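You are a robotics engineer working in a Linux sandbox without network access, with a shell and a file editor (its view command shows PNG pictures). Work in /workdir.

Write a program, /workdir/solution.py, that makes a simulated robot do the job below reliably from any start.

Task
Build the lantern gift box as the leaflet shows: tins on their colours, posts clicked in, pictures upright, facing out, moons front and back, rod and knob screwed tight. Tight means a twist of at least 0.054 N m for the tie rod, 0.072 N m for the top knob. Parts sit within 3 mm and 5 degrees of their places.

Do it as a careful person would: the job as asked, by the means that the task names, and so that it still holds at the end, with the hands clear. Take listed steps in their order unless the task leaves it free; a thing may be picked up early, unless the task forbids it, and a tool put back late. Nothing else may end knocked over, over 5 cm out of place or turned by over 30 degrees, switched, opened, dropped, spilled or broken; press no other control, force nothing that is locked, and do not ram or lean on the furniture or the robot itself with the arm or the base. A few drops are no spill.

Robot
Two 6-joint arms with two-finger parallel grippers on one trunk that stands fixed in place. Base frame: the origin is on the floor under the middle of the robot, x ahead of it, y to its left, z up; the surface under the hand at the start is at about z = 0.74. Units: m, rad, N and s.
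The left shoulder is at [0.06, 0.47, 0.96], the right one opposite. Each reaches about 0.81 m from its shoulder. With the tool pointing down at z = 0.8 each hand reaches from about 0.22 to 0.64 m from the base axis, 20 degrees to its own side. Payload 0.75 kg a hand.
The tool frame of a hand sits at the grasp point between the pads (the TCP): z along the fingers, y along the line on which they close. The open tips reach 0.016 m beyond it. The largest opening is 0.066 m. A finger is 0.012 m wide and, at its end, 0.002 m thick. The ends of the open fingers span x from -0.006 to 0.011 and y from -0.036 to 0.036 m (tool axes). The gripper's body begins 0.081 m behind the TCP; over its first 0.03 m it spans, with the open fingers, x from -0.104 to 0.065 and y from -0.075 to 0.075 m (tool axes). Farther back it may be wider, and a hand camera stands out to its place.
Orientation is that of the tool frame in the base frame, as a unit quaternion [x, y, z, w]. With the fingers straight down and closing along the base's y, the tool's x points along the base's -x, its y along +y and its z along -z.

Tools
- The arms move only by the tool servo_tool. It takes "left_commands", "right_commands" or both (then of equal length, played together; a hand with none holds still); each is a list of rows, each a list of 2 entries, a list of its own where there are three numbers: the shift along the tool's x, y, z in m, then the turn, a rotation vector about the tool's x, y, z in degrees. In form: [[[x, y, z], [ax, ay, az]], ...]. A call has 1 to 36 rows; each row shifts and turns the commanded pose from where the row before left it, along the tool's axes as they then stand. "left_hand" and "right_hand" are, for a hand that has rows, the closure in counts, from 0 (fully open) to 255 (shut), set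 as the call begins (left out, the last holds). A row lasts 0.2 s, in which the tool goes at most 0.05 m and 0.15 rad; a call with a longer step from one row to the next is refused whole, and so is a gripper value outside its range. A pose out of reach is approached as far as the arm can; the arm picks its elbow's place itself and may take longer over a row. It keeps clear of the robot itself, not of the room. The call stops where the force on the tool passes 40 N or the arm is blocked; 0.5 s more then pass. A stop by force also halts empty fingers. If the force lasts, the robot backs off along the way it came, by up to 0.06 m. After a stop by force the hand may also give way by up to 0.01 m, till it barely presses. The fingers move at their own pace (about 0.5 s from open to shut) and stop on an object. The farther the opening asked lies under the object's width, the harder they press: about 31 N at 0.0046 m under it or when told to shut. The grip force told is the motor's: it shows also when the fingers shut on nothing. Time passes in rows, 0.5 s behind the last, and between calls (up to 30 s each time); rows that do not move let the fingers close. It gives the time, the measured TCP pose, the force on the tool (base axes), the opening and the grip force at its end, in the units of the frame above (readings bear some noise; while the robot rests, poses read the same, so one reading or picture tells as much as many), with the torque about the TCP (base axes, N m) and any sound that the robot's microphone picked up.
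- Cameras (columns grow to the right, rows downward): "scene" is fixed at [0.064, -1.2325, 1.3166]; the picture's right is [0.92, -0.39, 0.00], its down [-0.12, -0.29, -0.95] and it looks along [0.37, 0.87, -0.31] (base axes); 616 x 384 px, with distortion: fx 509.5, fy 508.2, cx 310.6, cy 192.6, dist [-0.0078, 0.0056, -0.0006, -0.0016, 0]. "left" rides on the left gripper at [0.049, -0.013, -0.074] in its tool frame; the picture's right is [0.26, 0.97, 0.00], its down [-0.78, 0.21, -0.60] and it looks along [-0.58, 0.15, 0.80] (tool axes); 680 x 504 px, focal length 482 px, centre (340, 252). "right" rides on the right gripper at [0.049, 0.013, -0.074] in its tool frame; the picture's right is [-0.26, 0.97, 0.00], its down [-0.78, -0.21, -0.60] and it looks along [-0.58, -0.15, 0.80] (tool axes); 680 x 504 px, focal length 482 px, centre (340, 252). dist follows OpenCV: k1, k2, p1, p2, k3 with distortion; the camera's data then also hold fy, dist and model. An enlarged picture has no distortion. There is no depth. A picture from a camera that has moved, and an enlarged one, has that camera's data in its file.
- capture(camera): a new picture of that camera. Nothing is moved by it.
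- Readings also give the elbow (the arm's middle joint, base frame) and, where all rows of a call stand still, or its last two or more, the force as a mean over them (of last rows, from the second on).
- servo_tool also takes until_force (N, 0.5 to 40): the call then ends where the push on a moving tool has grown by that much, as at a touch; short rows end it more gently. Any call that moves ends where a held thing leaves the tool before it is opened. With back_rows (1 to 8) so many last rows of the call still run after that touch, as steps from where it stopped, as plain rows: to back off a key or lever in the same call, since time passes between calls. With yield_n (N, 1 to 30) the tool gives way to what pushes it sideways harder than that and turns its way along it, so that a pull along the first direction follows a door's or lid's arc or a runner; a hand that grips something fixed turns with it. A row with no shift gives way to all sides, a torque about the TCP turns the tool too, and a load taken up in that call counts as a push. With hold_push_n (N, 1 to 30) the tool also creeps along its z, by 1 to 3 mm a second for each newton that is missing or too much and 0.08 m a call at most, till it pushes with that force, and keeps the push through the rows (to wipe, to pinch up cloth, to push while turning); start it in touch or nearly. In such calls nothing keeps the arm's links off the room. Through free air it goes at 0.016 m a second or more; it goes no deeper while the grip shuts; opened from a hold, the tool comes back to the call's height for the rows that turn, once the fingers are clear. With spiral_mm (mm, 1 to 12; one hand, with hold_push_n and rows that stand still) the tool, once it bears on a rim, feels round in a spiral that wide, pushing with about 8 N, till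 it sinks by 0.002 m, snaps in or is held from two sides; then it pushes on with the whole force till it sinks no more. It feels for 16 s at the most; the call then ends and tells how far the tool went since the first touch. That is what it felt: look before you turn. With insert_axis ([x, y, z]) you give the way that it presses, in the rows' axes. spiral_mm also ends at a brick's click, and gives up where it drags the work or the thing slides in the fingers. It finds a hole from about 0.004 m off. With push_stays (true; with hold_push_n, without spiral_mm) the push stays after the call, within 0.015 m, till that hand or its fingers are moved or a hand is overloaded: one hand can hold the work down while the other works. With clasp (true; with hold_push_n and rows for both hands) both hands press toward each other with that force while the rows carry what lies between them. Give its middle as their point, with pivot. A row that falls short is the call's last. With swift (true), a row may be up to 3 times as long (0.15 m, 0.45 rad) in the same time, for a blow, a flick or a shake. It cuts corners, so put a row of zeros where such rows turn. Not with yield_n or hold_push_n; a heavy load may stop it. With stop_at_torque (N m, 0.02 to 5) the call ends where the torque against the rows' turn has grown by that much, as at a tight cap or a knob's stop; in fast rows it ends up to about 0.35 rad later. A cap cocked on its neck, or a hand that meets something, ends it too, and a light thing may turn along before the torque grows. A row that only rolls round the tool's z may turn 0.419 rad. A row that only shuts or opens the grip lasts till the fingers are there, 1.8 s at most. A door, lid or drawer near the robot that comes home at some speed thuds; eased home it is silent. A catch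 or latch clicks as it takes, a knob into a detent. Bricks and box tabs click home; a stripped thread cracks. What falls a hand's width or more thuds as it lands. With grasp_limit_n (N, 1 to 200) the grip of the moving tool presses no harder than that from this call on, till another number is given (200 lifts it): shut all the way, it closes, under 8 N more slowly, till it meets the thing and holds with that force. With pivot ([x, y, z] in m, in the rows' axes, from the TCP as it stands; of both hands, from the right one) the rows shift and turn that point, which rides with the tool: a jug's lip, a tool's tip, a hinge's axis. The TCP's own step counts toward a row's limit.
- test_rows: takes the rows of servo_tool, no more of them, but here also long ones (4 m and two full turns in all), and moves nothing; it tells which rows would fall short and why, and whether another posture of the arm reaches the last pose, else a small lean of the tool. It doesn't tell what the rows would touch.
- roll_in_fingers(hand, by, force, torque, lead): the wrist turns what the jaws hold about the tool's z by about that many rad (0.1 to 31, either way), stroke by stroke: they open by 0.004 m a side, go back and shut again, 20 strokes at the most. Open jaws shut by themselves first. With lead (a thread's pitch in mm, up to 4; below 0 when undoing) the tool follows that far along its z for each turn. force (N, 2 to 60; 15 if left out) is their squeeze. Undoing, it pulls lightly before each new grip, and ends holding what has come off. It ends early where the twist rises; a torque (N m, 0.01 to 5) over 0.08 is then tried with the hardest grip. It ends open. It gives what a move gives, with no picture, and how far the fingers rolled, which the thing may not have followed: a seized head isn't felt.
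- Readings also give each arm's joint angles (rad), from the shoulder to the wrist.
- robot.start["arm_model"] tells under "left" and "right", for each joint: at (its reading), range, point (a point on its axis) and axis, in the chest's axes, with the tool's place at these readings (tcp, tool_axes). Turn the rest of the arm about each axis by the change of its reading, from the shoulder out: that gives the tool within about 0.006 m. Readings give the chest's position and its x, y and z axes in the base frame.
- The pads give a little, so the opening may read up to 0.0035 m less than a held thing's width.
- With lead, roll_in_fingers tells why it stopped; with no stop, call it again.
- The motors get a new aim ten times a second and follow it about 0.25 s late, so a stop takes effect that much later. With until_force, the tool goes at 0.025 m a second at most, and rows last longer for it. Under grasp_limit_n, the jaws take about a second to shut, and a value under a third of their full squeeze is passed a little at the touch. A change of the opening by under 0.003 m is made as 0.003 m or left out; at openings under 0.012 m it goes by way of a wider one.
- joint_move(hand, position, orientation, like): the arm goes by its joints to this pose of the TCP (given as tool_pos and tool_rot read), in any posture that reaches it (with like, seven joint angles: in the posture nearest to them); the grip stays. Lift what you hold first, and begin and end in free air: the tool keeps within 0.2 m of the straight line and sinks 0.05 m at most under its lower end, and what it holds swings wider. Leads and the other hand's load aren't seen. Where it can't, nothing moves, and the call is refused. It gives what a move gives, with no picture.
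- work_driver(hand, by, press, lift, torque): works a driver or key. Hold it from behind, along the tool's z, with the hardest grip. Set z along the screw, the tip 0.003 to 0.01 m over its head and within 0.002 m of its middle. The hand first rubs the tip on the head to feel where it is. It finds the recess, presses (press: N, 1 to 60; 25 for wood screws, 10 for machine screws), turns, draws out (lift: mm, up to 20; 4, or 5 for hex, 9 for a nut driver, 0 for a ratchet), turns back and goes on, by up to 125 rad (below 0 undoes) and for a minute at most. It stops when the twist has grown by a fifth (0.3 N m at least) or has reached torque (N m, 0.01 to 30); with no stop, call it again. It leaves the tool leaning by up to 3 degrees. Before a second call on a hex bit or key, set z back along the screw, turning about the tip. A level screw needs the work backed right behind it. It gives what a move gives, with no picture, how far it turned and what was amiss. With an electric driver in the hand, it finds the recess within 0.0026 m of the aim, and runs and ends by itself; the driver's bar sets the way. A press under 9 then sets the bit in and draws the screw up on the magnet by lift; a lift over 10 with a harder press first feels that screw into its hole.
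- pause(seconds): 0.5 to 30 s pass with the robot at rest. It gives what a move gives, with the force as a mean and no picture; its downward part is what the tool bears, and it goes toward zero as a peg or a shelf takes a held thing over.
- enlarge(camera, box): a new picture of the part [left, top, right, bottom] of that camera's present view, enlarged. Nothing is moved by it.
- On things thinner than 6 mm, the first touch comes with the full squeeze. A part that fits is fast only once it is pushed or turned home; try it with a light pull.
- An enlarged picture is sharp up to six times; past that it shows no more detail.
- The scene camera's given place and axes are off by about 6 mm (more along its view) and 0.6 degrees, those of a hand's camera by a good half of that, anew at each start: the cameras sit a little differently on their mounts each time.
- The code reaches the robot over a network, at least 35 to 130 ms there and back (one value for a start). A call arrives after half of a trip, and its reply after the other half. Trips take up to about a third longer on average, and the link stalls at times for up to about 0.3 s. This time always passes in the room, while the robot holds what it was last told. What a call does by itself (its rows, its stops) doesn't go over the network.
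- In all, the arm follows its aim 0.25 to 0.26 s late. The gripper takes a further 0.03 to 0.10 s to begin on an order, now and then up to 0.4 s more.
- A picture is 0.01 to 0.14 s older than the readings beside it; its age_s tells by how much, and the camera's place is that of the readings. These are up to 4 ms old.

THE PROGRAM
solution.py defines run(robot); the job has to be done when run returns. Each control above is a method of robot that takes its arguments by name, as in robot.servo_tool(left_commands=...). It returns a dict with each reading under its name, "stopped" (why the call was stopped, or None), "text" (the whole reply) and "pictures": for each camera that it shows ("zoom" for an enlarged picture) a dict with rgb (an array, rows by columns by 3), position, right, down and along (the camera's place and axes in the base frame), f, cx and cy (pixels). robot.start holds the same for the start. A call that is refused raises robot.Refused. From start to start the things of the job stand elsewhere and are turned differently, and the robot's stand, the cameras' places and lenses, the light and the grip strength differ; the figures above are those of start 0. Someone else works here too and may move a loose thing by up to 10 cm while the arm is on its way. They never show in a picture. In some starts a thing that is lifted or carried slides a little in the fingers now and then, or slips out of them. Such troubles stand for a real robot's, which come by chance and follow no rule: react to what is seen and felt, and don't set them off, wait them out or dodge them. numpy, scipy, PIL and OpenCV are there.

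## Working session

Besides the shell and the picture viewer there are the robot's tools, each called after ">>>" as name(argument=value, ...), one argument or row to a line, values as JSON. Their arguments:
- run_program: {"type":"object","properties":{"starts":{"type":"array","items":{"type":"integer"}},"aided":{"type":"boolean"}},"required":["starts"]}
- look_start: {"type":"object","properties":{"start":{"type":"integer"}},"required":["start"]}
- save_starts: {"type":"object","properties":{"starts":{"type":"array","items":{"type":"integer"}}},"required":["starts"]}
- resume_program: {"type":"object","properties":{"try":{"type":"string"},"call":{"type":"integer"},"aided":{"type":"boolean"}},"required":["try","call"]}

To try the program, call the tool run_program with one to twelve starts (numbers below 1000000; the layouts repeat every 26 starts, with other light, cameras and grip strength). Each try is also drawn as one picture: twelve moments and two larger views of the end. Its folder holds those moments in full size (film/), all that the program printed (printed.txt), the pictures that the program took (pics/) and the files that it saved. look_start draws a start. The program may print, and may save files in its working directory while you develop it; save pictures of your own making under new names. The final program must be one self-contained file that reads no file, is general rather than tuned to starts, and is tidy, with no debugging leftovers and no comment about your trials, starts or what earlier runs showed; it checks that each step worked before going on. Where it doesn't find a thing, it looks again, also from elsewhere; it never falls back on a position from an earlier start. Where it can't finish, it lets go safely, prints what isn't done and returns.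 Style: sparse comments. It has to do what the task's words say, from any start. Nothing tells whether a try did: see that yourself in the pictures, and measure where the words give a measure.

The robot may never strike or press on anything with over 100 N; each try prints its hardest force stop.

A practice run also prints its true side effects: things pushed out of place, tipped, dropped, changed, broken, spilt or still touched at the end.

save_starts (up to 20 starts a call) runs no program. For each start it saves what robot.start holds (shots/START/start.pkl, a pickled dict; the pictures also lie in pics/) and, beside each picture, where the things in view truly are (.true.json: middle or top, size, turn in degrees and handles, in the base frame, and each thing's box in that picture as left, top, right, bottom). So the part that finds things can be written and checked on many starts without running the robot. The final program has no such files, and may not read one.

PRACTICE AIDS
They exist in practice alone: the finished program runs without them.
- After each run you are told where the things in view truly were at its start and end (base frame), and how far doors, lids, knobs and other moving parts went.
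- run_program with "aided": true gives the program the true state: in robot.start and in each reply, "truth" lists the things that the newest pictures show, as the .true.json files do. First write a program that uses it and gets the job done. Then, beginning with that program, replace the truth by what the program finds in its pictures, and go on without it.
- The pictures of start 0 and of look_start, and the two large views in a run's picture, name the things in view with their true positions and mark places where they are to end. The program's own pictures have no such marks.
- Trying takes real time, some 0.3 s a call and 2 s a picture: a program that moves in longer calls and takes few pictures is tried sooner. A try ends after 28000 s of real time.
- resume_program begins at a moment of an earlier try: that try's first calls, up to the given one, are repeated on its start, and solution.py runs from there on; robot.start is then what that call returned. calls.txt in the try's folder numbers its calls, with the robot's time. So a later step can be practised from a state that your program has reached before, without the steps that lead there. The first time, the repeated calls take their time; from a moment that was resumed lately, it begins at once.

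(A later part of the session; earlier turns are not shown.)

```bash
cd /workdir; cat src/f_find.py
```

```text
# ---------------------------------------------------------------- finding the kit

RACK_REGION = ((0.42, 0.66), (0.05, 0.38))
BASE_REGION = ((0.38, 0.70), (-0.22, 0.10))
TRAY_REGION = ((0.26, 0.72), (-0.60, -0.08))
TRAY_VIEWS = ((20, (0.54, -0.28)), (-10, (0.5, -0.36)), (50, (0.46, -0.22)), (-30, (0.42, -0.46)), (10, (0.56, -0.46)), (60, (0.34, -0.3)))
NOOKS = ((0.3, 0.22), (0.3, 0.42), (0.48, 0.25), (0.62, 0.44), (0.46, 0.0), (0.63, 0.0), (0.28, -0.2), (0.5, -0.25))
COLOURS = ("orange", "green", "purple", "white")


def middle_of(region, height=0.03):
    return np.r_[np.mean(region, 1), TABLE + height]


def around(point, reach):
    return [(x - reach, x + reach) for x in point[:2]]


class Kit(Cell):
    """Knows the parts, and finds them on the table."""

    def __init__(self, robot):
        super().__init__(robot)

        def stock(name, shape, width, slots):
            return [Part(name, shape, width, slot, self.rack) for slot in slots]
        self.base, self.rack = Body("base", base_shape()), Body("rack", rack_shape())
        self.tins, self.posts = stock("tin", tin_shape(), 40, TIN_SLOTS), stock("post", post_shape(), 18, POST_SLOTS)
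        self.panels, (self.rod,) = stock("panel", panel_shape(), 2, PANEL_SLOTS), stock("rod", rod_shape(), 12, [ROD_SLOT])
        self.roofs = [Part(name, roof_shape(*size), 2 * size[3]) for name, size in (("large roof", LARGE_ROOF), ("small roof", SMALL_ROOF))]
        self.knob = Part("knob", knob_shape(), 29)
        self.wells = self.front = self.moons = self.rack_home = None

    def discover(self, arm, body, yaws, region, hidden=()):
        """Finds the base or the rack anew, which needs no calibrated arm."""
        self.calibration.forget(body)
        self.rest(arm.mate)
        before, middle, targets = body.T, middle_of(region, 0.05), self.family(body, ["panel"])
        stances = [level(0, 0, body.place[2], yaw * DEG) for yaw in yaws]
        scene = [other for other in self.scene if other not in hidden]

        def guesses(view):
            yield from self.candidates([view], body, scene, stances, region, 0.006)
            for reach in (40, 120):
                body.T = before
                Loose(body, 1, 1).hunt([view], targets, scene, (reach, reach, 0), (0, 0, 18), 12)
                yield body.T
        for azimuth in arm.heading(middle) - arm.sign * np.array([0, 25, -25, 45]):
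            view = self.look(arm, middle, azimuth + np.array([0, 15, -15, 35, -35]), (0.42, 0.37, 0.3), (0, 10, 20), [*hidden, *self.family(body)])
            if not self.calibration.knows(arm):
                self.measure_mount(arm, [view])
            for body.T in guesses(view):
                if self.sight(arm, view, body, targets, 46, 0.55, hidden):
                    self.calibration.solve()
                    return view
            body.T = before
        raise Missing(body, "is nowhere to be seen")

    def relocate(self, body):
        """Finds the base or the rack near where it was, turned much the same way."""
        arm = self.left if body is self.rack or self.right.load is not None else self.right
        self.discover(arm, body, yaw_of(body.T) / DEG + np.arange(-30, 31, 5), around(body.place, 0.14))

    def calibrate(self, arm, body, targets, focus, looks, least):
        """Sights a landmark from several sides; returns the views in which it was found."""
        views, failed = [], False
        for azimuths, distance, tilts in looks:
            try:
                view = self.look(arm, apply(body.T, focus), azimuths, (distance, distance + 0.05, distance + 0.12), tilts)
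            except NoView:
                continue
            if self.sight(arm, view, body, targets, 60):
                self.calibration.solve()
                views.append(view)
            elif failed:
                raise Missing(body)
            else:
                failed = True
        if len(views) < least:
            raise Missing(body, "isn't clearly seen")
        return views

    def survey_rack(self):
        arm, rack, views = self.left, self.rack, []
        targets = [rack, self.rod] + self.tins + self.posts + self.panels[:2]
        if not self.calibration.knows(arm):
            unknown = Body("unknown", Shape().box((380, 0, 740), (750, 520, 970)))
            rack.T, self.things = level(*middle_of(RACK_REGION, 0)), [unknown] + targets + self.panels[2:]
            views.append(self.discover(arm, rack, range(-21, 22, 3), RACK_REGION, [unknown]))
        self.things = targets + self.panels[2:]
        looks = [((-85, -70), 0.33, (10,)), ((-40,), 0.3, (30, 20)), ((15, 0), 0.36, (25, 10)), ((-25,), 0.33, (0,))]
        views += self.calibrate(arm, rack, targets, (-0.02, 0, 0.08), looks, 3)
        self.measure_mount(arm, views)
        self.calibration.solve()
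        patch = np.array(square(8, TIN_HEIGHT) + [p for z in (35, 50, 74) for p in square(14.4, z) + ring(20.4, z, 2)[1::2]]) * MM
        self.tins = [self.tins[i] for i in self.sort_colours(arm, rack, [apply(tin.pose, patch) for tin in self.tins])]
        face = np.array([(-1.6, y, z) for y in (-45, -35, 35, 45) for z in (70, 90, 105, 115)]) * MM
        for (blue,) in self.tally(arm, rack, ["blue"], [apply(panel.pose, face) for panel in self.panels]):
            if np.diff(np.sort(blue))[1] > 0.25:
                self.moons = [self.panels[i] for i in np.argsort(blue)[2:]]
                for panel in self.panels:
                    panel.shape = panel_shape("moon" if panel in self.moons else "blossoms")
                return

    def survey_base(self):
        arm, base, views = self.right, self.base, []
        if not self.calibration.knows(arm):
            base.T, self.things = level(*middle_of(BASE_REGION, FEET)), self.family(self.rack) + [base]
            views.append(self.discover(arm, base, range(0, 90, 5), BASE_REGION))
        self.rest(self.left)
        looks = [((100, 85), 0.3, (10, 20)), ((-5, 10), 0.3, (20, 10)), ((50,), 0.24, (35, 25)), ((45,), 0.28, (0, 10))]
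        views += self.calibrate(arm, base, [base], EZ * DECK * MM, looks, 3)
        self.measure_mount(arm, views)
        self.calibration.solve()
        self.orient_base()
        self.rest(arm)
        self.calibrate(self.left, base, [base], EZ * DECK * MM, [((-70, -55, -45), 0.32, (15, 25, 35)), ((-95, -85, -60), 0.34, (25, 35, 15, 45))], 1)
        self.rest(self.left)

    def orient_base(self):
        """Finds each colour's well. The front, with the label, is the side of the orange and the green one."""
        wells = np.array(square(WELL, DECK - WELL_DEPTH)) * MM
        floors = [apply(self.base.pose, well + np.array(square(3, WELL_DEPTH + 0.5)) * MM) for well in wells]
        self.wells = wells[self.sort_colours(self.right, self.base, floors)]
        self.front = unit((self.wells[0] + self.wells[1]) * [1, 1, 0])
        if norm(self.front) < 0.5:
            raise Missing(self.base, "isn't coloured as in the leaflet")

    def tally(self, arm, body, colours, patches):
        """The share of each colour in each patch of points on a body, from ever more views."""
        shares, counts, points = np.zeros((len(colours), len(patches))), np.zeros(len(patches)), np.vstack(patches)
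        for n, turn in enumerate((0, 15, -15, 40, -40)):
            azimuths = arm.heading(points.mean(0)) + turn + np.array([0, 10, -10])
            view = self.look(arm, points, azimuths, (0.3, 0.35, 0.26)) if n else arm.capture()
            for i, P in enumerate(patches):
                P = P[view.clear(P, self.scene, margin=0.0)]
                if len(P):
                    counts[i] += len(P)
                    shares[:, i] += [view.shows(colour, P).sum() for colour in colours]
            if counts.min() >= 3:
                note("   tally", colours, (shares / counts).round(2).tolist(), counts)  #dbg
                yield shares / counts
        raise Missing(body, "doesn't show its colours")

    def sort_colours(self, arm, body, patches):
        """Which of four patches has each of the tins' colours."""
        for shares in self.tally(arm, body, COLOURS[:3], patches):
            scores = sorted((shares[range(3), order[:3]].sum(), order) for order in itertools.permutations(range(4)))
            if scores[-1][0] - scores[-2][0] > 0.25:
                return list(scores[-1][1])

    def follow_rack(self, view):
        """The rack is light and shifts a little whenever something is drawn from it."""
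        rack, before, targets = self.rack, self.rack.T, self.family(self.rack, ["panel"])
        self.calibration.forget(rack)
        loose = Loose(rack, (2, 2, 0.3), (0.05, 0.05, 1))
        starts = [before] + loose.guesses([view], targets, self.scene, (9, 9, 0), (0, 0, 3))
        hits, share = best_fit([view], targets, [loose], self.scene, starts).support()
        note("   rack", hits, round(share, 2), untwist(inv(before) @ rack.T) / spread(1, 1))  #dbg
        rack.T = level(*rack.place[:2], before[2, 3], yaw_of(rack.T)) if hits > 60 and share > 0.45 else before

    def confirm(self, arm, part):
        """Makes sure that a thing is within a few millimetres of where it is thought to be, and measures it anew if it is loose."""
        view, before, stocked = arm.capture(), part.T, part.parent is self.rack
        if stocked:
            self.follow_rack(view)
        middle = frame(part.shape.ball[0], part.pose[:3, :3].T)
        targets = self.family(part, ("tin", "panel")) or [part]
        if stocked and part.name == "panel":
            Loose(part, 1, 1).hunt([view], [part], self.scene, (0, 5, 0), (0, 6, 0), 8)
        else:
            Loose(part, 1, 1, middle).hunt([view], targets, self.scene, (6, 6, 0), 0, 4)
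        fit = Fit([view], targets, [Loose(part, (2, 2, 0.7), (0.5, 0.5, 1.5 if part.pose[2, 2] > 0.9 else 5), middle)], self.scene, (10, 6, 3, 2))
        hits, share = fit.support()
        note("   confirm", part.name, fit.support(), untwist(inv(before) @ part.T) / spread(1, 1))  #dbg
        snap(view, self.family(self.rack) if stocked else [part], self.scene, "take")  #dbg
        found = hits > 25 and share > (0.35 if part.parent else 0.5)
        if not found or part.parent or part in (self.base, self.rack):
            part.T = before
        if not found:
            raise Missing(part)

    def seated(self, arm, part):
        """Whether the part shows in its place on the base."""
        view, box = arm.capture(), [body for body in self.family(self.base, ("tin", "panel")) if body is not part]
        loose = [Loose(part, 1, 1), Loose(self.base, (2, 2, 0.5), (0.1, 0.1, 1))]
        fit = Fit([view], [part] + box, loose, self.scene, (8, 5, 3, 2))
        (hits, share), offset = fit.support([part]), loose[0].offset
        note("   seated", part.name, (hits, round(share, 2)), offset / spread(1, 1), loose[1].offset / spread(1, 1))  #dbg
        snap(view, [part] + box, self.scene, "seated")  #dbg
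        fit.undo()
        return hits > 15 and share > 0.35 and norm(offset[:3]) < 0.003

    def hand_at(self, point):
        """The hand for a roof or the knob: the one that holds it, or else the one on whose side it is."""
        return next((arm for arm in self.arms if arm.load), self.left if point[1] > 0.1 + 0.005 * self.stray else self.right)

    def glance(self, arm, part, turn=0):
        points = apply(part.pose, part.shape.skin[::max(1, len(part.shape.skin) // 40)])
        self.rest(arm.mate)
        azimuths = arm.heading(part.place) + turn + np.array([0, 20, -20, 40, -40, 60, -60])
        self.travel(arm, self.viewpoint(arm, points, azimuths, (0.26, 0.32), (15, 30, 5), [part]), still=4)

    def find_part(self, part):
        """Looks for a part in its place on the base, and then all over the table."""
        arm = self.left if part.slot is not None else self.right
        arm.grip(0.066)
        if part.goal is not None and norm((self.base.pose @ part.goal)[:2, 3] - part.place[:2]) < 0.04:
            part.parent, part.T = self.base, part.goal
            for turn in (-30, 30):
                self.glance(arm, part, turn)
                if self.seated(arm, part):
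                    return
        part.fast, part.turned = False, 0.0
        if part.slot is not None:
            self.relocate(self.base)
            self.relocate(self.rack)
            self.find_loose(part)
        elif part is self.knob:
            self.find_knob()
        else:
            self.find_roofs([part])

    def find_loose(self, part):
        """Looks for something from the rack around where it was last, and then farther and farther away."""
        part.attach(None)
        last = part.T
        nearest = part.middle[:2]
        for point in [nearest] + sorted(NOOKS, key=lambda nook: norm(nook - nearest)):
            for spread_out in (30, 50):
                arm, patch = self.left if point[1] > -0.08 else self.right, np.array(square(0.04, TABLE + 0.04, *point))
                self.rest(arm.mate)
                views = [self.look(arm, patch, arm.heading(patch.mean(0)) + side * (spread_out + np.array([0, -15, 15, -30])),
                                   (0.3, 0.35, 0.26), (0, -15, 10, 20), [part], True) for side in (-1, 1)]
                found, point = self.study(views, part, last)
                if found:
                    return
                if point is None:
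                    break
        raise Trouble(f"the {part.name} is nowhere to be seen")

    def clearance(self, part):
        """How far a loose part is from resting on anything; below zero if it sinks in."""
        skin, others = apply(part.T, part.shape.skin), [other for other in self.things + [self.room] if other is not part]
        if any(norm(other.middle - part.middle) < 0.012 for other in others):
            return -np.inf
        return min([skin[:, 2].min() - TABLE] + [other.shape.gap(other.shape.unsunk(apply(inv(other.pose), skin)), 0.01) for other in others])

    def chances(self, views, part, last, blobs):
        """Poses from which to fit a loose part: as it was, in holes, on blobs of its colour, and standing or lying near those."""
        scene, core = [self.room] + self.things, frame(part.shape.core)

        def near(T, shift, turn, pivot=None):
            part.T = T
            return Loose(part, 1, 1, pivot).guesses(views, [part], scene, shift, turn, 6)
        yield [last] + near(last, (15, 15, 15), 0, core)
        for body in (self.rack, self.base):
            for T in [body.pose @ frame(floor) for name, floor, *_ in body.shape.holes if name == part.name]:
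                if views[1].inside(views[1].project(apply(T, part.shape.core)), 40):
                    yield [T] + near(T, 0, (15, 15, 0)) + near(shifted(T, EZ * 0.007), (8, 8, 0), (25, 25, 0))
        for _, T in blobs:
            yield [start for P in self.postures(part, T, last, False) for start in [P] + near(P, 12, 0, core)]
        stances = [rot(EZ * yaw * DEG) @ rot(EY * np.pi / 2) for yaw in range(0, 180, 30)] + [np.eye(3)]
        for T, z, R in itertools.product([T for score, T in blobs if score > 0.2] + [last], (0, 0.029), stances):
            height = TABLE + z - ((part.shape.skin - part.shape.core) @ R[2]).min()
            yield near(frame((*(T @ core)[:2, 3], height), R) @ inv(core), (21, 21, 0), (0, 0, 15), core @ frame(R=R.T))

    def study(self, views, part, last):
        """Fits a loose part where it may stand, lean or lie. Tells whether it is found, else where a closer look may pay."""
        scene, core = [self.room] + self.things, frame(part.shape.core)
        colour = COLOURS[self.tins.index(part)] if part in self.tins else {"post": "dark", "rod": "gold", "panel": "painted"}[part.name]
        blobs, loose = self.sift(views, part, colour, scene), [Loose(part, 5, 8, core), Loose(views[1].camera, 1, 0.2)]
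        best = nothing = (-np.inf, 0, 0, last)

        def fitted(starts):
            fit = best_fit(views, [part], loose, scene, starts, (14, 10, 7, 5, 3, 2))
            note("   study", part.name, fit.fits, fit.support(), part.middle / MM, part.T[:3, 2], round(self.clearance(part) / MM, 1))  #dbg
            return (fit.worth(0.35), *fit.support(), part.T) if abs(self.clearance(part)) < 0.006 else nothing
        for starts in self.chances(views, part, last, blobs):
            best = max(best, fitted(starts), key=lambda fit: fit[0])
            if best[0] > 4 and best[2] > 0.7:
                break
        worth, hits, share, part.T = max(best, fitted(self.postures(part, best[3], last)), key=lambda fit: fit[0] - 0.5 * (fit is best))
        self.stats = worth, hits, share  #dbg
        note("   blobs", [(round(float(s), 2), (T @ core)[:3, 3] / MM) for s, T in blobs], hits, share)  #dbg
        for view in views: snap(view, [part], scene, "loose")  #dbg
        if hits < 70 or share < 0.5 or worth < 2.5:
            part.T = last
            return False, (blobs[0][1] @ core)[:2, 3] if blobs and blobs[0][0] > 0.2 else None
        for name, floor, *_ in self.rack.shape.holes:
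            if name == part.name and norm(apply(self.rack.T, floor) - part.place) < 0.007 and part.T[2, 2] > 0.997:
                part.parent, part.slot = self.rack, frame(floor)
                part.T = part.slot
                break
        return True, None

    @staticmethod
    def postures(part, T, last, flips=True):
        """The poses that give a part the same outline; first the one that has its foot nearest to where that was."""
        core, flat = frame(part.shape.core), part.name == "panel"
        rolls = {"panel": (0, 180), "post": (0, 30, 60)}.get(part.name, (0,))
        poses = [(T if flat or flips else belly_down(T)) @ core @ frame(R=rot(EX * flip * DEG) @ rot(EZ * roll * DEG)) @ inv(core)
                 for flip in range(0, 360 if flips else 1, 90 if flat else 180) for roll in rolls]
        foot = np.array([EY, -EY]) * (0.06 if flat else 0.0)
        return sorted(poses, key=lambda P: norm((apply(P, foot) - apply(last, foot))[:, :2]) - 0.01 * P[2, 2])

    def search_views(self, part):
        """Ever more views, to begin with two, with the region and the floor that they show: of the tray and, for a fallen part, all around."""
        def toward(arm, point, floor=TABLE):
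            point = np.r_[point, floor]
            return arm, around(point, 0.16), floor, [(arm.heading(point) + turn, point[:2]) for turn in (-25, 25)]
        tours = [(self.right, TRAY_REGION, TABLE, TRAY_VIEWS)]
        if part.origin is not None:
            tours = [toward(self.right, part.place[:2])] * (norm((part.place - self.base.place)[:2]) > 0.1) + tours
            tours = [toward(self.right, self.base.place[:2], BOX_TOP)] * (part in self.roofs) + tours
            tours += [toward(self.right, (0.5, -0.04)), toward(self.right, (0.06, 0.0), STAND), toward(self.left, (0.33, 0.24))]
        for arm, region, floor, stops in tours:
            self.rest(arm.mate)
            views = []
            for azimuth, point in stops:
                try:
                    views.append(self.look(arm, (*point, floor), azimuth + np.array([0, 15, -15]), (0.42, 0.36), keep=True))
                except NoView:
                    continue
                if len(views) > 1:
                    yield views, region, floor

    def find_roofs(self, roofs):
        self.things = [body for body in self.things if body not in roofs]
        for views, region, floor in self.search_views(roofs[0]):
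            for roof in [roof for roof in roofs if roof not in self.things]:
                scene, roof.parent, last = [roof, self.room] + self.things, None, roof.T
                for starts in self.roof_poses(views, roof, scene, region, floor):
                    if roof.origin is None:
                        fit = Fit(views, [roof], [Loose(roof, (4, 4, 6), (1, 1, 3))], scene, (12, 8, 5, 3, 2))
                    else:
                        loose = [Loose(roof, 8, 10, frame(roof.shape.core)), Loose(views[-1].camera, 1.5, 0.3)]
                        fit = best_fit(views, [roof], loose, scene, starts, (16, 12, 8, 5, 3, 2))
                    note("   roof", roof.name, fit.support(), roof.middle, yaw_of(roof.T) / DEG, roof.T[:3, 2], sorted(getattr(fit,"fits",[]))[::-1][:6])  #dbg
                    for view in views: snap(view, [roof], scene, "roof")  #dbg
                    if fit.support()[0] > 100 and fit.support()[1] > 0.55:
                        self.things.append(roof)
                        break
                else:
                    roof.T = last
            if all(roof in self.things for roof in roofs):
                return
        raise Trouble("a roof is nowhere to be seen")

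    def roof_poses(self, views, roof, scene, region, floor):
        """Sets of poses from which to fit a roof: level on the tray or, if it has fallen, either way up or perched on the box."""
        core = frame(roof.shape.core)

        def near(point, R):
            roof.T = frame(point, R) @ inv(core)
            return Loose(roof, 1, 1, core @ frame(R=R.T)).guesses(views, [roof], scene, (24, 24, 0), (0, 0, 12), 5)[0]

        def tilted(*angles):
            return Rotation.from_euler("ZYZ", list(itertools.product(*angles)), True).as_matrix()
        if floor == BOX_TOP:
            yield [near(np.r_[self.base.place[:2] + 0.075 * unit(R[:2, 2]), floor], R) for R in tilted(range(0, 360, 30), (14, 48), (0, 30, 60))]
            return
        stances = [level(0, 0, floor + TRAY_TOP * MM, yaw * DEG) for yaw in range(0, 90, 5)]
        for roof.T in self.candidates(views, roof, scene, stances, region, 0.006, 3, floor):
            Loose(roof, 1, 1).hunt(views, [roof], scene, (15, 15, 0), (0, 0, 9))
            starts, (x, y, _) = [roof.T], roof.place
            if roof.origin is not None:
                starts += [shifted(roof.T, -EZ * sink * MM) for sink in (TRAY_TOP / 2, TRAY_TOP)]
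                starts += [near((x, y, floor + 0.003 - ((roof.shape.skin - roof.shape.core) @ R[2]).min()), R)
                           for R in [*tilted(range(0, 360, 20), (147, 163), [0]), *tilted(range(0, 90, 18), [180], [0])]]
            yield starts

    def find_knob(self):
        knob = self.knob
        self.things = [body for body in self.things if body is not knob]
        knob.parent = None
        for views, region, floor in self.search_views(knob):
            for T in self.candidates(views, knob, [self.room] + self.things, self.knob_stances(60, floor), region, 0.005, 2, floor):
                if self.study_knob(apply(T, KNOB_MIDDLE)):
                    return
        raise Trouble("the knob is nowhere to be seen")

    @staticmethod
    def knob_stances(step, floor, tilts=(90,)):
        lying = [rot(EZ * yaw * DEG) @ rot(EY * tilt * DEG) for tilt in tilts for yaw in range(0, 360, step)]
        return [frame(EZ * (floor + 0.02) - R @ KNOB_MIDDLE, R) for R in [np.eye(3)] + lying]

    def study_knob(self, point):
        """Finds out from close by whether the knob stands or lies there, and how."""
        arm, knob, floor = self.hand_at(point), self.knob, STAND if point[2] > STAND else TABLE
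        self.rest(arm.mate)
        views = [self.look(arm, point, arm.heading(point) + side * np.array([35, 20, 50, 5, 70, -15]), (0.2, 0.24, 0.3, 0.36), (10, 20, 0), keep=True)
                 for side in (-1, 1)]
        fits, scene = [], [knob, self.room] + self.things
        for T in self.candidates(views, knob, scene, self.knob_stances(60, floor), around(point, 0.015), 0.002, 1, floor):
            for stance in self.knob_stances(30, floor, (90, 130, 55)):
                knob.T = shifted(stance, apply(T, KNOB_MIDDLE) * [1, 1, 0])
                fit = Fit(views, [knob], [Loose(knob, 6, (15, 15, 0.01), frame(KNOB_MIDDLE))], scene, (16, 12, 8, 5, 3, 2))
                fits.append((*fit.support(), knob.T))
        hits, share, knob.T = max(fits, key=lambda fit: fit[0] * fit[1], default=(0, 0, knob.T))
        note("   knob", hits, share, apply(knob.T, KNOB_MIDDLE), knob.T[:3, 2], sorted(f[0] for f in fits)[::-1])  #dbg
        for view in views: snap(view, [knob], scene, "knob")  #dbg
        if hits > 40 and share > 0.5:
            self.things = [body for body in self.things if body is not knob] + [knob]
            return True
        return False
```

```bash
cd /workdir; cat src/d_arm.py; grep -n "def room_shape" -A16 src/c_parts.py
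```

```text
# ---------------------------------------------------------------- arms

JOINTS = [0, 1, 3, 4, 5, 6]
FRICTION = np.array([5.5, 11, 5.5, 2, 2, 4]) * 1e-3  # how far each joint trails its command (rad)
STIFFNESS = np.array([110, 270, 240, 20, 37, 10])  # N m / rad
PRESS = 4  # of the fingertips when they wipe (N)
STILL = [[0.0, 0.0, 0.0], [0.0, 0.0, 0.0]]


class Chain:
    """Kinematics of one arm, with the elbow up and the wrist bent down."""

    def __init__(self, start, side):
        model = start["arm_model"][side]
        chest = frame(start["chest position"], np.array(start["chest axes"]).T)
        self.home, self.limits = np.array(model["at"])[JOINTS], np.array(model["range"])[JOINTS]
        self.points = apply(chest, np.array(model["point"])[JOINTS])
        self.axes = unit(np.array(model["axis"])[JOINTS] @ chest[:3, :3].T)
        self.tool = chest @ frame(model["tcp"], Rotation.from_matrix(np.array(model["tool_axes"]).T).as_matrix())
        self.shoulder, self.elbow, self.wrist = self.points[[1, 2, 4]]
        self.back = apply(inv(self.tool), self.wrist)
        self.lengths = norm(self.elbow - self.shoulder), norm(self.wrist - self.elbow)
        self.sense = np.sign(self.axes[5] @ self.tool[:3, 2])

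    def walk(self, q):
        """The tool's pose and each joint's point and axis."""
        R, t, points, axes = np.eye(3), np.zeros(3), [], []
        for p, a, d in zip(self.points, self.axes, q - self.home):
            points.append(R @ p + t)
            axes.append(R @ a)
            R = R @ rot(a * d)
            t = points[-1] - R @ p
        return frame(t, R) @ self.tool, np.array(points), np.array(axes)

    def pose(self, q):
        return self.walk(q)[0]

    def jacobian(self, q, at):
        _, points, axes = self.walk(q)
        return np.c_[np.cross(axes, at - points), axes].T

    def strain(self, q, force, at=None):
        """How far the joints' commands must lie beyond them to push with a force."""
        return self.jacobian(q, self.pose(q)[:3, 3] if at is None else at)[:3].T @ force / STIFFNESS

    def stretch(self, T):
        return norm(apply(T, self.back) - self.shoulder) / sum(self.lengths)

    def solve(self, T, roll=0.0, most=0.985):
        """The joint angles for a tool pose, with the last one near roll; None if out of reach."""
        if self.stretch(T) > most:
            return None
        a, (l1, l2), d = self.axes, self.lengths, np.zeros(6)
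        now, goal = self.wrist - self.shoulder, apply(T, self.back) - self.shoulder
        bend = [np.arccos(np.clip((v @ v - l1 ** 2 - l2 ** 2) / (2 * l1 * l2), -1, 1)) for v in (now, goal)]
        d[0], d[2] = turn_about(a[0], now, goal), bend[1] - bend[0]
        bent = self.elbow - self.shoulder + rot(a[2] * d[2]) @ (self.wrist - self.elbow)
        d[1] = turn_about(a[1], bent, rot(-a[0] * d[0]) @ goal)
        rest = (rot(a[0] * d[0]) @ rot(a[1] * (d[1] + d[2]))).T @ T[:3, :3] @ self.tool[:3, :3].T
        d[4] = angle(a[3], rest @ a[5]) - angle(a[3], a[5])
        d[3] = turn_about(a[3], rot(a[4] * d[4]) @ a[5], rest @ a[5])
        d[5] = turn_about(a[5], a[4], rot(-a[4] * d[4]) @ rot(-a[3] * d[3]) @ rest @ a[4])
        q = self.home + d
        q[5] = roll + wrap(q[5] - roll)
        spare = min(np.min(q - self.limits[:, 0]), np.min(self.limits[:, 1] - q), q[4] - 0.03, 2.17 - abs(q[3]))
        return q if spare > (0.17 if most < 0.99 else 0.1) else None


def pose_of(picture):
    axes = np.c_[picture["right"], picture["down"], picture["along"]]
    return frame(picture["position"], Rotation.from_matrix(axes).as_matrix())


class Arm:
    """An arm as it truly stands: its readings, put right by the joint offsets that the pictures show."""

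    def __init__(self, robot, side):
        self.robot, self.side, self.chain = robot, side, Chain(robot.start, side)
        self.sign = 1 if side == "left" else -1
        self.offsets, self.sag = np.zeros(6), np.zeros(6)
        self.load = self.mate = self.aimed = None
        self.snapped = False
        self.hand = Body(side + " hand")
        self.links = [Body(side + " link", link_shape()) for _ in range(2)]
        self.read(robot.start)
        self.command = self.reading.copy()
        self.mount = inv(self.chain.pose(self.reading)) @ pose_of(robot.start["pictures"][side])
        self.camera = Body(side + " camera", camera_shape(), self.mount, self.hand)
        self.bodies = [self.hand, self.camera] + self.links

    def read(self, reply):
        def get(name):
            return np.array(reply[f"{self.side}_{name}"], float)
        told = frame(get("tool_pos"), Rotation.from_quat(get("tool_rot")).as_matrix())
        q = get("joint angles")[JOINTS]
        T, sigma = self.chain.pose(q), spread(0.25, 0.08)
        J = self.chain.jacobian(q, T[:3, 3]) / sigma[:, None]
        miss = np.r_[told[:3, 3] - T[:3, 3], rotvec(told @ inv(T))] / sigma
        self.reading = q + np.linalg.solve(J.T @ J + np.eye(6) / 0.0006 ** 2, J.T @ miss)
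        self.force = get("mean force" if self.side + "_mean force" in reply else "wrist_force")
        self.opening, self.torque = float(get("opening")), get("torque")
        self.hand.shape = hand_shape(round(self.opening / MM))
        self.update()

    def update(self):
        self.q = self.reading + self.offsets
        self.hand.T, points, axes = self.chain.walk(self.q)
        for link, T in zip(self.links, self.link_poses(points, axes)):
            link.T = T

    @staticmethod
    def link_poses(points, axes):
        along = unit([points[2] - points[1], points[4] - points[2]])
        return [frame(p, np.c_[np.cross(axes[1], z), axes[1], z]) for p, z in zip(points[1:3], along)]

    def ghost(self, q):
        """The arm's bodies as they would stand at other joint angles."""
        T, points, axes = self.chain.walk(q)
        return [Body("ghost", b.shape, P) for b, P in zip(self.bodies, [T, T @ self.camera.T] + self.link_poses(points, axes))]

    @property
    def pose(self):
        return self.chain.pose(self.q)

    @property
    def wound(self):
        """How far the hand is rolled clockwise from the middle of its range."""
        return self.chain.sense * self.reading[5]

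    def heading(self, point):
        """The direction from the shoulder to a point, in degrees."""
        return turn_about(EZ, EX, point - self.chain.shoulder) / DEG

    def solve(self, T, near=None):
        q = self.chain.solve(T, (self.q if near is None else near)[5], 0.996)
        if q is None:
            raise Trouble(f"the {self.side} arm can't reach there")
        return q

    def sweep(self, poses, roll=0.0, most=0.97):
        """Joint angles for as many of these poses as the arm reaches in one go."""
        path = []
        for T in poses:
            q = self.chain.solve(T, path[-1][5] if path else roll, most)
            if q is None:
                break
            path.append(q)
        return path

    def call(self, tool, **arguments):
        SPENT[0] -= time.time()  #dbg
        try:
            self.reply = getattr(self.robot, tool)(**arguments)
        except self.robot.Refused as refusal:
            raise Trouble(f"the robot refused a move ({refusal})") from None
        SPENT[0] += time.time()  #dbg
        self.read(self.reply)
        self.mate.read(self.reply)
        self.snapped |= "snap" in self.reply["text"]
        trace(self, tool, arguments, self.reply)  #dbg
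        for arm in (self, self.mate):
            if arm.load is not None and (arm.opening < 0.4 * arm.load.width or f"({arm.side} hand): the held thing left" in self.reply["text"]):
                part, arm.load, self.aimed = arm.load, None, None
                part.attach(None)
                self.rebase()
                raise Missing(part, "slipped from the fingers")
        return self.reply

    def rebase(self):
        """After a stop the command lies at the measured pose, where the arm's weight bears on its friction."""
        self.command, self.sag = self.reading.copy(), -FRICTION * [0, 1, 1, 0, 0, 0]

    def send(self, rows, **options):
        for i in range(0, len(rows), 36):
            reply = self.call("servo_tool", **{self.side + "_commands": rows[i:i + 36]}, **options)
            if reply["stopped"] or ("out of reach" in reply["text"] and "short by 0.0 m and 0.0" not in reply["text"]):
                self.rebase()
                return reply["stopped"] or "out of reach"
        return None

    def follow(self, path, still=1, pace=1.0, extra=0.0, boldness=1.0, touching=False, **options):
        """Goes along a joint path, the commands running ahead by what friction makes each joint trail.

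        When touching, the path goes on from the last one's end, however far the arm was held back from that.
        """
        rows, command = [], self.command + extra
        last, slack = self.q, np.clip((self.command - self.reading - self.sag) / FRICTION, -1, 1)
        if touching and self.aimed is not None:
            last, slack = self.aimed
        T, travel = self.chain.pose(self.command), np.zeros(6)
        for q in path:
            step = np.where(np.abs(q - last) > 0.0009, q - last, 0)
            edge = np.where(step == 0, slack, np.sign(step) * np.maximum(boldness, np.sign(step) * slack))
            command = command + step + (edge - slack) * FRICTION
            last, slack, travel = last + step, edge, travel + np.abs(step)
            goal = self.chain.pose(command)
            rows += rows_between(T, goal, pace)
            T = goal
        stopped = self.send(rows + [STILL] * still, **options)
        self.aimed = (last, slack) if touching and not stopped else None
        if self.aimed is not None:
            self.command = command
        elif not stopped:
            slack = np.where(travel > 0.03, slack, np.clip(slack + (last - self.q) / FRICTION, -1, 1))
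            self.command = self.reading + np.clip(command - self.reading, -0.06, 0.06)
            self.sag = self.command - self.reading - slack * FRICTION
        return stopped

    def ease(self):
        """Stops pushing: the command comes back to where the arm stands."""
        command = self.reading + self.sag
        if not self.send(rows_between(self.chain.pose(self.command), self.chain.pose(command), 0.1) + [STILL]):
            self.command = command
        self.aimed = None

    def strain(self, force, at=None):
        return self.chain.strain(self.q, force, at)

    def line(self, T, step=0.02):
        """The joint path that takes the tool straight to a pose."""
        start = self.pose
        change = untwist(inv(start) @ T)
        n = int(max(norm(change[:3]) / step, norm(change[3:]) / (step * 5))) + 1
        path = [self.q]
        for k in range(n):
            path.append(self.solve(blend(start, T, (k + 1) / n), path[-1]))
        return path[1:]

    def move(self, T, step=0.02, **options):
        return self.follow(self.line(T, step), **options)

    def lift(self, height, start=None, step=0.01, still=0):
        """Goes straight up from a pose, as far as the arm reaches."""
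        start = self.pose if start is None else start
        heights = np.linspace(0, height, int(height / step) + 2)[1:]
        self.follow(self.sweep([shifted(start, EZ * h) for h in heights], self.q[5], 0.996), still=max(still, 1))

    def settle(self, T, at=None, within=(1.0, 1.0, 1.5), tries=6):
        """Corrects the pose till the point `at` of the goal is met within so many mm."""
        at = T[:3, 3] if at is None else at
        goal, extra = self.solve(T), 0.0
        for n in range(tries + 1):
            miss = apply(self.pose @ inv(T), at) - at
            if n == tries or (norm(miss / MM / within) < 1 and norm(rotvec(self.pose @ inv(T))) < 1.0 * DEG):
                note("      settle", n, miss / MM, rotvec(self.pose @ inv(T)) / DEG)  #dbg
                return miss
            before = self.q
            if self.follow([goal], still=2, extra=extra, boldness=0.8):
                raise Trouble(f"the {self.side} arm met something")
            stuck = (np.abs(goal - self.q) > 0.002) & (np.abs(self.q - before) < 0.001)
            extra = stuck * np.sign(goal - self.q) * FRICTION * 0.3

    def drag(self, path):
        """Pulls something along a joint path, and then a little harder each time till it has caught up."""
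        end, lead, stopped = self.chain.pose(path[-1]), np.zeros(3), self.follow(path, still=2, touching=True)
        for _ in range(8):
            lag = (end - self.pose)[:3, 3] * [1, 1, 0]
            note("dragged", stopped, self.force, (end - self.pose)[:3, 3] / MM, rotvec(end @ inv(self.pose)) / DEG)  #dbg
            if stopped or norm(lag) < 0.0035:
                return
            lead += unit(lag) * min(norm(lag), 0.005)
            stopped = self.follow([self.solve(shifted(end, lead))], still=2, touching=True)

    def touch(self, q):
        """Feels down for what lies under the fingertips at these joint angles."""
        for height in (0.035, 0.008):
            self.settle(shifted(self.chain.pose(q), EZ * height), within=(2, 2, 4), tries=3)
        sag = self.sag
        self.follow([], still=12, hold_push_n=PRESS)
        note("   touched", (self.pose - self.chain.pose(q))[:3, 3] / MM, self.force)  #dbg
        self.command, self.sag = self.reading + sag + FRICTION * np.sign(self.strain(-EZ)) * [0, 1, 1, 0, 0, 0], sag

    def wipe(self, path):
        """Follows a path pressing lightly on what lies under it, and lifts off."""
        self.touch(path[0])
        sag = self.sag
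        self.follow([q + self.q - path[0] for q in path[1:]], still=2, pace=0.15, touching=True, hold_push_n=PRESS)
        note("   wiped", (self.pose - self.chain.pose(path[-1]))[:3, 3] / MM, self.force)  #dbg
        self.lift(0.04)
        self.command, self.sag = self.command + sag - self.sag, sag

    def roll(self, turn, drop=0.0, pace=0.35, **options):
        """Rolls the hand about its fingers, clockwise as seen from the wrist."""
        n = int(abs(turn) / pace) + 1
        goal = self.solve(self.chain.pose(self.command) @ frame(EZ * drop, rot(EZ * turn)), self.command + self.chain.sense * turn)
        stopped = self.send([[[0.0, 0.0, drop / n], [0.0, 0.0, turn / n / DEG]]] * n, **options)
        if not stopped:
            self.command = goal
        self.aimed = None
        return stopped

    def grip(self, opening, force=200):
        counts = int(np.clip(255 * (1 - opening / 0.066), 0, 255))
        self.send([STILL] * (3 if force == 200 else 6), grasp_limit_n=force, **{self.side + "_hand": counts})

    def capture(self, keep=False):
        """A view that rides on the hand or, to be kept, stays where it was taken."""
        CALLS[0] += 1  #dbg
        SPENT[1] -= time.time()  #dbg
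        picture = self.robot.capture(camera=self.side)["pictures"][self.side]
        SPENT[1] += time.time()  #dbg
        hand, camera = self.ghost(self.q)[:2]
        return View(picture, camera, [hand]) if keep else View(picture, self.camera)


def rows_between(A, B, pace=1.0):
    change = untwist(inv(A) @ B)
    n = int(max(norm(change[:3]) / 0.045, norm(change[3:]) / 0.14) / pace) + 1
    poses = [blend(A, B, k / n) for k in range(n + 1)]
    steps = [untwist(inv(a) @ b) for a, b in zip(poses, poses[1:])]
    return [[step[:3].tolist(), (step[3:] / DEG).tolist()] for step in steps]


class Calibration:
    """Joint offsets, camera mounts and landmark poses from the places where the cameras saw the landmarks."""

    def __init__(self, arms):
        self.arms, self.sightings, self.marks = arms, [], {}
        self.mounts = {arm: (arm.camera.T.copy(), np.diag(spread((3.5, 3.5, 5), 0.35) ** 2)) for arm in arms}

    def add(self, arm, body, covariance):
        mark = self.marks.setdefault(body, Body(body.name, T=body.pose.copy()))
        self.sightings.append((arm, arm.reading.copy(), mark, inv(body.pose) @ arm.camera.pose, covariance))

    def knows(self, arm):
        return any(sighting[0] is arm for sighting in self.sightings)

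    def count(self, arm, body):
        return sum(sighting[0] is arm and sighting[2] is self.marks.get(body) for sighting in self.sightings)

    def forget(self, body):
        """What was seen of the body still counts, but says nothing of where it is from now on."""
        self.marks.pop(body, None)

    def solve(self):
        marks = list(dict.fromkeys(s[2] for s in self.sightings))
        size = 24 + 6 * len(marks)
        for _ in range(5):
            H, g, misses = np.zeros((size, size)), np.zeros(size), []

            def term(miss, covariance, blocks, robust=False):
                J, W = np.zeros((6, size)), np.linalg.inv(covariance)
                for i, block in blocks:
                    J[:, i:i + 6] = block
                W = W / (1 + robust * miss @ W @ miss / 20)
                H[:] += J.T @ W @ J
                g[:] -= J.T @ W @ miss
            for k, arm in enumerate(self.arms):
                mount, covariance = self.mounts[arm]
                term(arm.offsets, np.diag(np.array([1.2, 1, 1, 2.5, 2.5, 3]) * DEG) ** 2, [(12 * k, np.eye(6))])
                term(untwist(inv(mount) @ arm.camera.T), covariance, [(12 * k + 6, np.eye(6))])
            for k, mark in enumerate(marks):
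                flat = level(*mark.place[:2], TABLE + FEET * (mark.name == "base"), yaw_of(mark.T))
                term(untwist(inv(flat) @ mark.T), np.diag(spread((500, 500, 1), (0.1, 0.1, 90)) ** 2), [(24 + 6 * k, np.eye(6))])
            for arm, reading, mark, seen, covariance in self.sightings:
                q = reading + arm.offsets
                camera = arm.chain.pose(q) @ arm.camera.T
                J = np.kron(np.eye(2), camera[:3, :3].T) @ arm.chain.jacobian(q, camera[:3, 3])
                noise = covariance + J @ J.T * 0.0006 ** 2 + np.diag(spread(0.15, 0.02) ** 2)
                miss, i = untwist(inv(mark.T @ seen) @ camera), 12 * self.arms.index(arm)
                term(miss, noise, [(i, J), (i + 6, np.eye(6)), (24 + 6 * marks.index(mark), -adjoint(inv(seen)))], _ > 1)
                misses.append(miss @ np.linalg.solve(noise, miss))  #dbg
            steps = np.linalg.solve(H, g).reshape(-1, 6)
            for k, arm in enumerate(self.arms):
                arm.offsets = arm.offsets + steps[2 * k]
                arm.camera.T = arm.camera.T @ twist(steps[2 * k + 1])
            for mark, step in zip(marks, steps[4:]):
                mark.T = mark.T @ twist(step)
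        self.misses = np.array(misses)  #dbg
        for arm in self.arms:
            arm.update()
        for body, mark in self.marks.items():
            body.T = mark.T.copy()
153:def room_shape():
154-    """The robot's stand, the leaflet with the wall behind it, and the end of the table that others use."""
155-    S = Shape().box((-300, -800, 786), (178, 800, 836)).box((750, -800, 600), (1000, 800, 1300))
156-    return S.box((280, 520, 600), (750, 900, 900))
```

```bash
cd /workdir; grep -h "robot's body" runs/0[5-7]*/log.txt | cut -c1-200 | sed 's/^\[[0-9]*\] *//' | sort | uniq -c | sort -rn | head -30; grep -c "robot's body" runs/0[5-7]*/log.txt | grep -v ":0"; sed -n 1,40p tmp/tr.py
```

```text
     10 right servo_tool   right hand out of reach, approached as far as the arm can: row 1 (row 1: the arm would meet the robot's body; short by 0.005 m and 0.0 rad)
      7 right servo_tool   right hand out of reach, approached as far as the arm can: row 1 (row 1: the arm would meet the robot's body; short by 0.004 m and 0.0 rad)
      3 right servo_tool   right hand out of reach, approached as far as the arm can: row 19 (row 19: the arm would meet the robot's body; short by 0.01 m and 0.0 rad)
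      2 right servo_tool   right hand out of reach, approached as far as the arm can: row 9 (row 9: the arm would meet the robot's body; short by 0.004 m and 0.035 rad)
      2 right servo_tool   right hand out of reach, approached as far as the arm can: row 29 (row 29: the arm would meet the robot's body; short by 0.009 m and 0.0 rad)
      2 right servo_tool   right hand out of reach, approached as far as the arm can: row 29 (row 29: the arm would meet the robot's body; short by 0.008 m and 0.0 rad)
      2 right servo_tool   right hand out of reach, approached as far as the arm can: row 24 (row 24: the arm would meet the robot's body; short by 0.011 m and 0.0 rad)
      2 right servo_tool   right hand out of reach, approached as far as the arm can: row 23 (row 23: the arm would meet the robot's body; short by 0.006 m and 0.0 rad)
      2 right servo_tool   right hand out of reach, approached as far as the arm can: row 23 (row 23: the arm would meet the robot's body; short by 0.004 m and 0.0 rad)
      2 right servo_tool   right hand out of reach, approached as far as the arm can: row 20 (row 20: the arm would meet the robot's body; short by 0.009 m and 0.0 rad)
      2 right servo_tool   right hand out of reach, approached as far as the arm can: row 19 (row 19: the arm would meet the robot's body; short by 0.009 m and 0.0 rad)
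      2 right servo_tool   right hand out of reach, approached as far as the arm can: row 19 (row 19: the arm would meet the robot's body; short by 0.004 m and 0.0 rad)
      2 right servo_tool   right hand out of reach, approached as far as the arm can: row 15 (row 15: the arm would meet the robot's body; short by 0.007 m and 0.035 rad)
      2 right servo_tool   right hand out of reach, approached as far as the arm can: row 1 (row 1: the arm would meet the robot's body; short by 0.003 m and 0.0 rad)
      2 left servo_tool   left hand out of reach, approached as far as the arm can: row 8 (row 8: the arm would meet the robot's body; short by 0.002 m and 0.017 rad)
      1 right servo_tool   right hand out of reach, approached as far as the arm can: row 9 (row 9: the arm would meet the robot's body; short by 0.019 m and 0.087 rad)
      1 right servo_tool   right hand out of reach, approached as far as the arm can: row 9 (row 9: the arm would meet the robot's body; short by 0.018 m and 0.087 rad)
      1 right servo_tool   right hand out of reach, approached as far as the arm can: row 9 (row 9: the arm would meet the robot's body; short by 0.009 m and 0.07 rad)
      1 right servo_tool   right hand out of reach, approached as far as the arm can: row 9 (row 9: the arm would meet the robot's body; short by 0.008 m and 0.07 rad)
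      1 right servo_tool   right hand out of reach, approached as far as the arm can: row 9 (row 9: the arm would meet the robot's body; short by 0.004 m and 0.017 rad)
      1 right servo_tool   right hand out of reach, approached as far as the arm can: row 8 (row 8: the arm would meet the robot's body; short by 0.019 m and 0.087 rad)
      1 right servo_tool   right hand out of reach, approached as far as the arm can: row 8 (row 8: the arm would meet the robot's body; short by 0.011 m and 0.052 rad)
      1 right servo_tool   right hand out of reach, approached as far as the arm can: row 8 (row 8: the arm would meet the robot's body; short by 0.01 m and 0.052 rad)
      1 right servo_tool   right hand out of reach, approached as far as the arm can: row 8 (row 8: the arm would meet the robot's body; short by 0.009 m and 0.035 rad)
      1 right servo_tool   right hand out of reach, approached as far as the arm can: row 8 (row 8: the arm would meet the robot's body; short by 0.006 m and 0.035 rad)
      1 right servo_tool   right hand out of reach, approached as far as the arm can: row 7 (row 7: the arm would meet the robot's body; short by 0.024 m and 0.105 rad)
      1 right servo_tool   right hand out of reach, approached as far as the arm can: row 34 (row 34: the arm would meet the robot's body; short by 0.009 m and 0.0 rad)
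      1 right servo_tool   right hand out of reach, approached as far as the arm can: row 33 (row 33: the arm would meet the robot's body; short by 0.009 m and 0.0 rad)
      1 right servo_tool   right hand out of reach, approached as far as the arm can: row 33 (row 33: the arm would meet the robot's body; short by 0.008 m and 0.0 rad)
      1 right servo_tool   right hand out of reach, approached as far as the arm can: row 32 (row 32: the arm would meet the robot's body; short by 0.01 m and 0.0 rad)
runs/050_start57/log.txt:1
runs/050_start70/log.txt:1
runs/050_start71/log.txt:1
runs/050_start73/log.txt:2
runs/050_start74/log.txt:1
runs/050_start75/log.txt:1
runs/050_start76/log.txt:1
runs/050_start77/log.txt:1
runs/051_start80/log.txt:1
runs/051_start82/log.txt:1
runs/051_start83/log.txt:1
runs/051_start87/log.txt:1
runs/051_start89/log.txt:1
runs/053_start103/log.txt:1
runs/053_start106/log.txt:1
runs/053_start108/log.txt:1
runs/053_start109/log.txt:1
runs/053_start113/log.txt:1
runs/056_start115/log.txt:1
runs/056_start119/log.txt:1
runs/056_start122/log.txt:1
runs/056_start123/log.txt:1
runs/056_start125/log.txt:1
runs/056_start126/log.txt:1
runs/060_start12/log.txt:1
runs/060_start2/log.txt:1
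runs/060_start22/log.txt:1
runs/060_start24/log.txt:1
runs/060_start28/log.txt:1
runs/060_start3/log.txt:1
runs/060_start9/log.txt:1
runs/061_start121/log.txt:10
runs/066_start100/log.txt:1
runs/066_start101/log.txt:1
runs/066_start102/log.txt:1
runs/066_start103/log.txt:1
runs/066_start106/log.txt:1
runs/066_start108/log.txt:4
runs/066_start109/log.txt:1
runs/067_start113/log.txt:1
runs/067_start115/log.txt:1
runs/067_start119/log.txt:1
runs/067_start120/log.txt:3
runs/067_start122/log.txt:4
runs/067_start123/log.txt:1
runs/068_start127/log.txt:1
runs/068_start128/log.txt:1
runs/068_start129/log.txt:1
runs/068_start132/log.txt:1
runs/068_start134/log.txt:1
runs/068_start135/log.txt:1
runs/069_start124/log.txt:1
runs/069_start127/log.txt:1
runs/069_start129/log.txt:1
runs/069_start130/log.txt:1
runs/069_start131/log.txt:1
runs/069_start134/log.txt:1
runs/071_start139/log.txt:1
runs/071_start141/log.txt:1
runs/071_start145/log.txt:1
runs/071_start148/log.txt:1
runs/071_start149/log.txt:1
runs/072_start151/log.txt:1
runs/072_start152/log.txt:1
runs/072_start153/log.txt:1
runs/072_start154/log.txt:1
runs/072_start155/log.txt:1
runs/072_start158/log.txt:1
runs/072_start160/log.txt:1
runs/073_start164/log.txt:3
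runs/073_start165/log.txt:1
runs/073_start166/log.txt:5
runs/073_start167/log.txt:1
runs/073_start168/log.txt:5
runs/073_start170/log.txt:1
runs/073_start171/log.txt:6
runs/073_start172/log.txt:4
runs/073_start174/log.txt:4
# tr.py RUN : print the calls around each force stop
import pickle,sys,numpy as np
np.set_printoptions(precision=3,suppress=True,linewidth=200)
t=pickle.load(open(f'/workdir/runs/{sys.argv[1]}/trace.pkl','rb')); back=int(sys.argv[2]) if len(sys.argv)>2 else 3
for i,x in enumerate(t):
    if x[3]['stopped'] and 'force on the tool' in x[3]['stopped']:
        print('---',i,x[3]['stopped'][:150])
        for y in t[i-back:i+2]:
            s=y[0]; r=y[3]; rows=y[2].get(s+'_commands',[]); o='left' if s=='right' else 'right'
            print(s,len(rows),(np.sum([a[0] for a in rows],0)*1000).round(1) if rows else '',{k:v for k,v in y[2].items() if 'commands' not in k},r[s+'_tool_pos'],r[s+'_tool_rot'],r[s+'_wrist_force'],r[s+'_opening'],'| other',r[o+'_tool_pos'])
```

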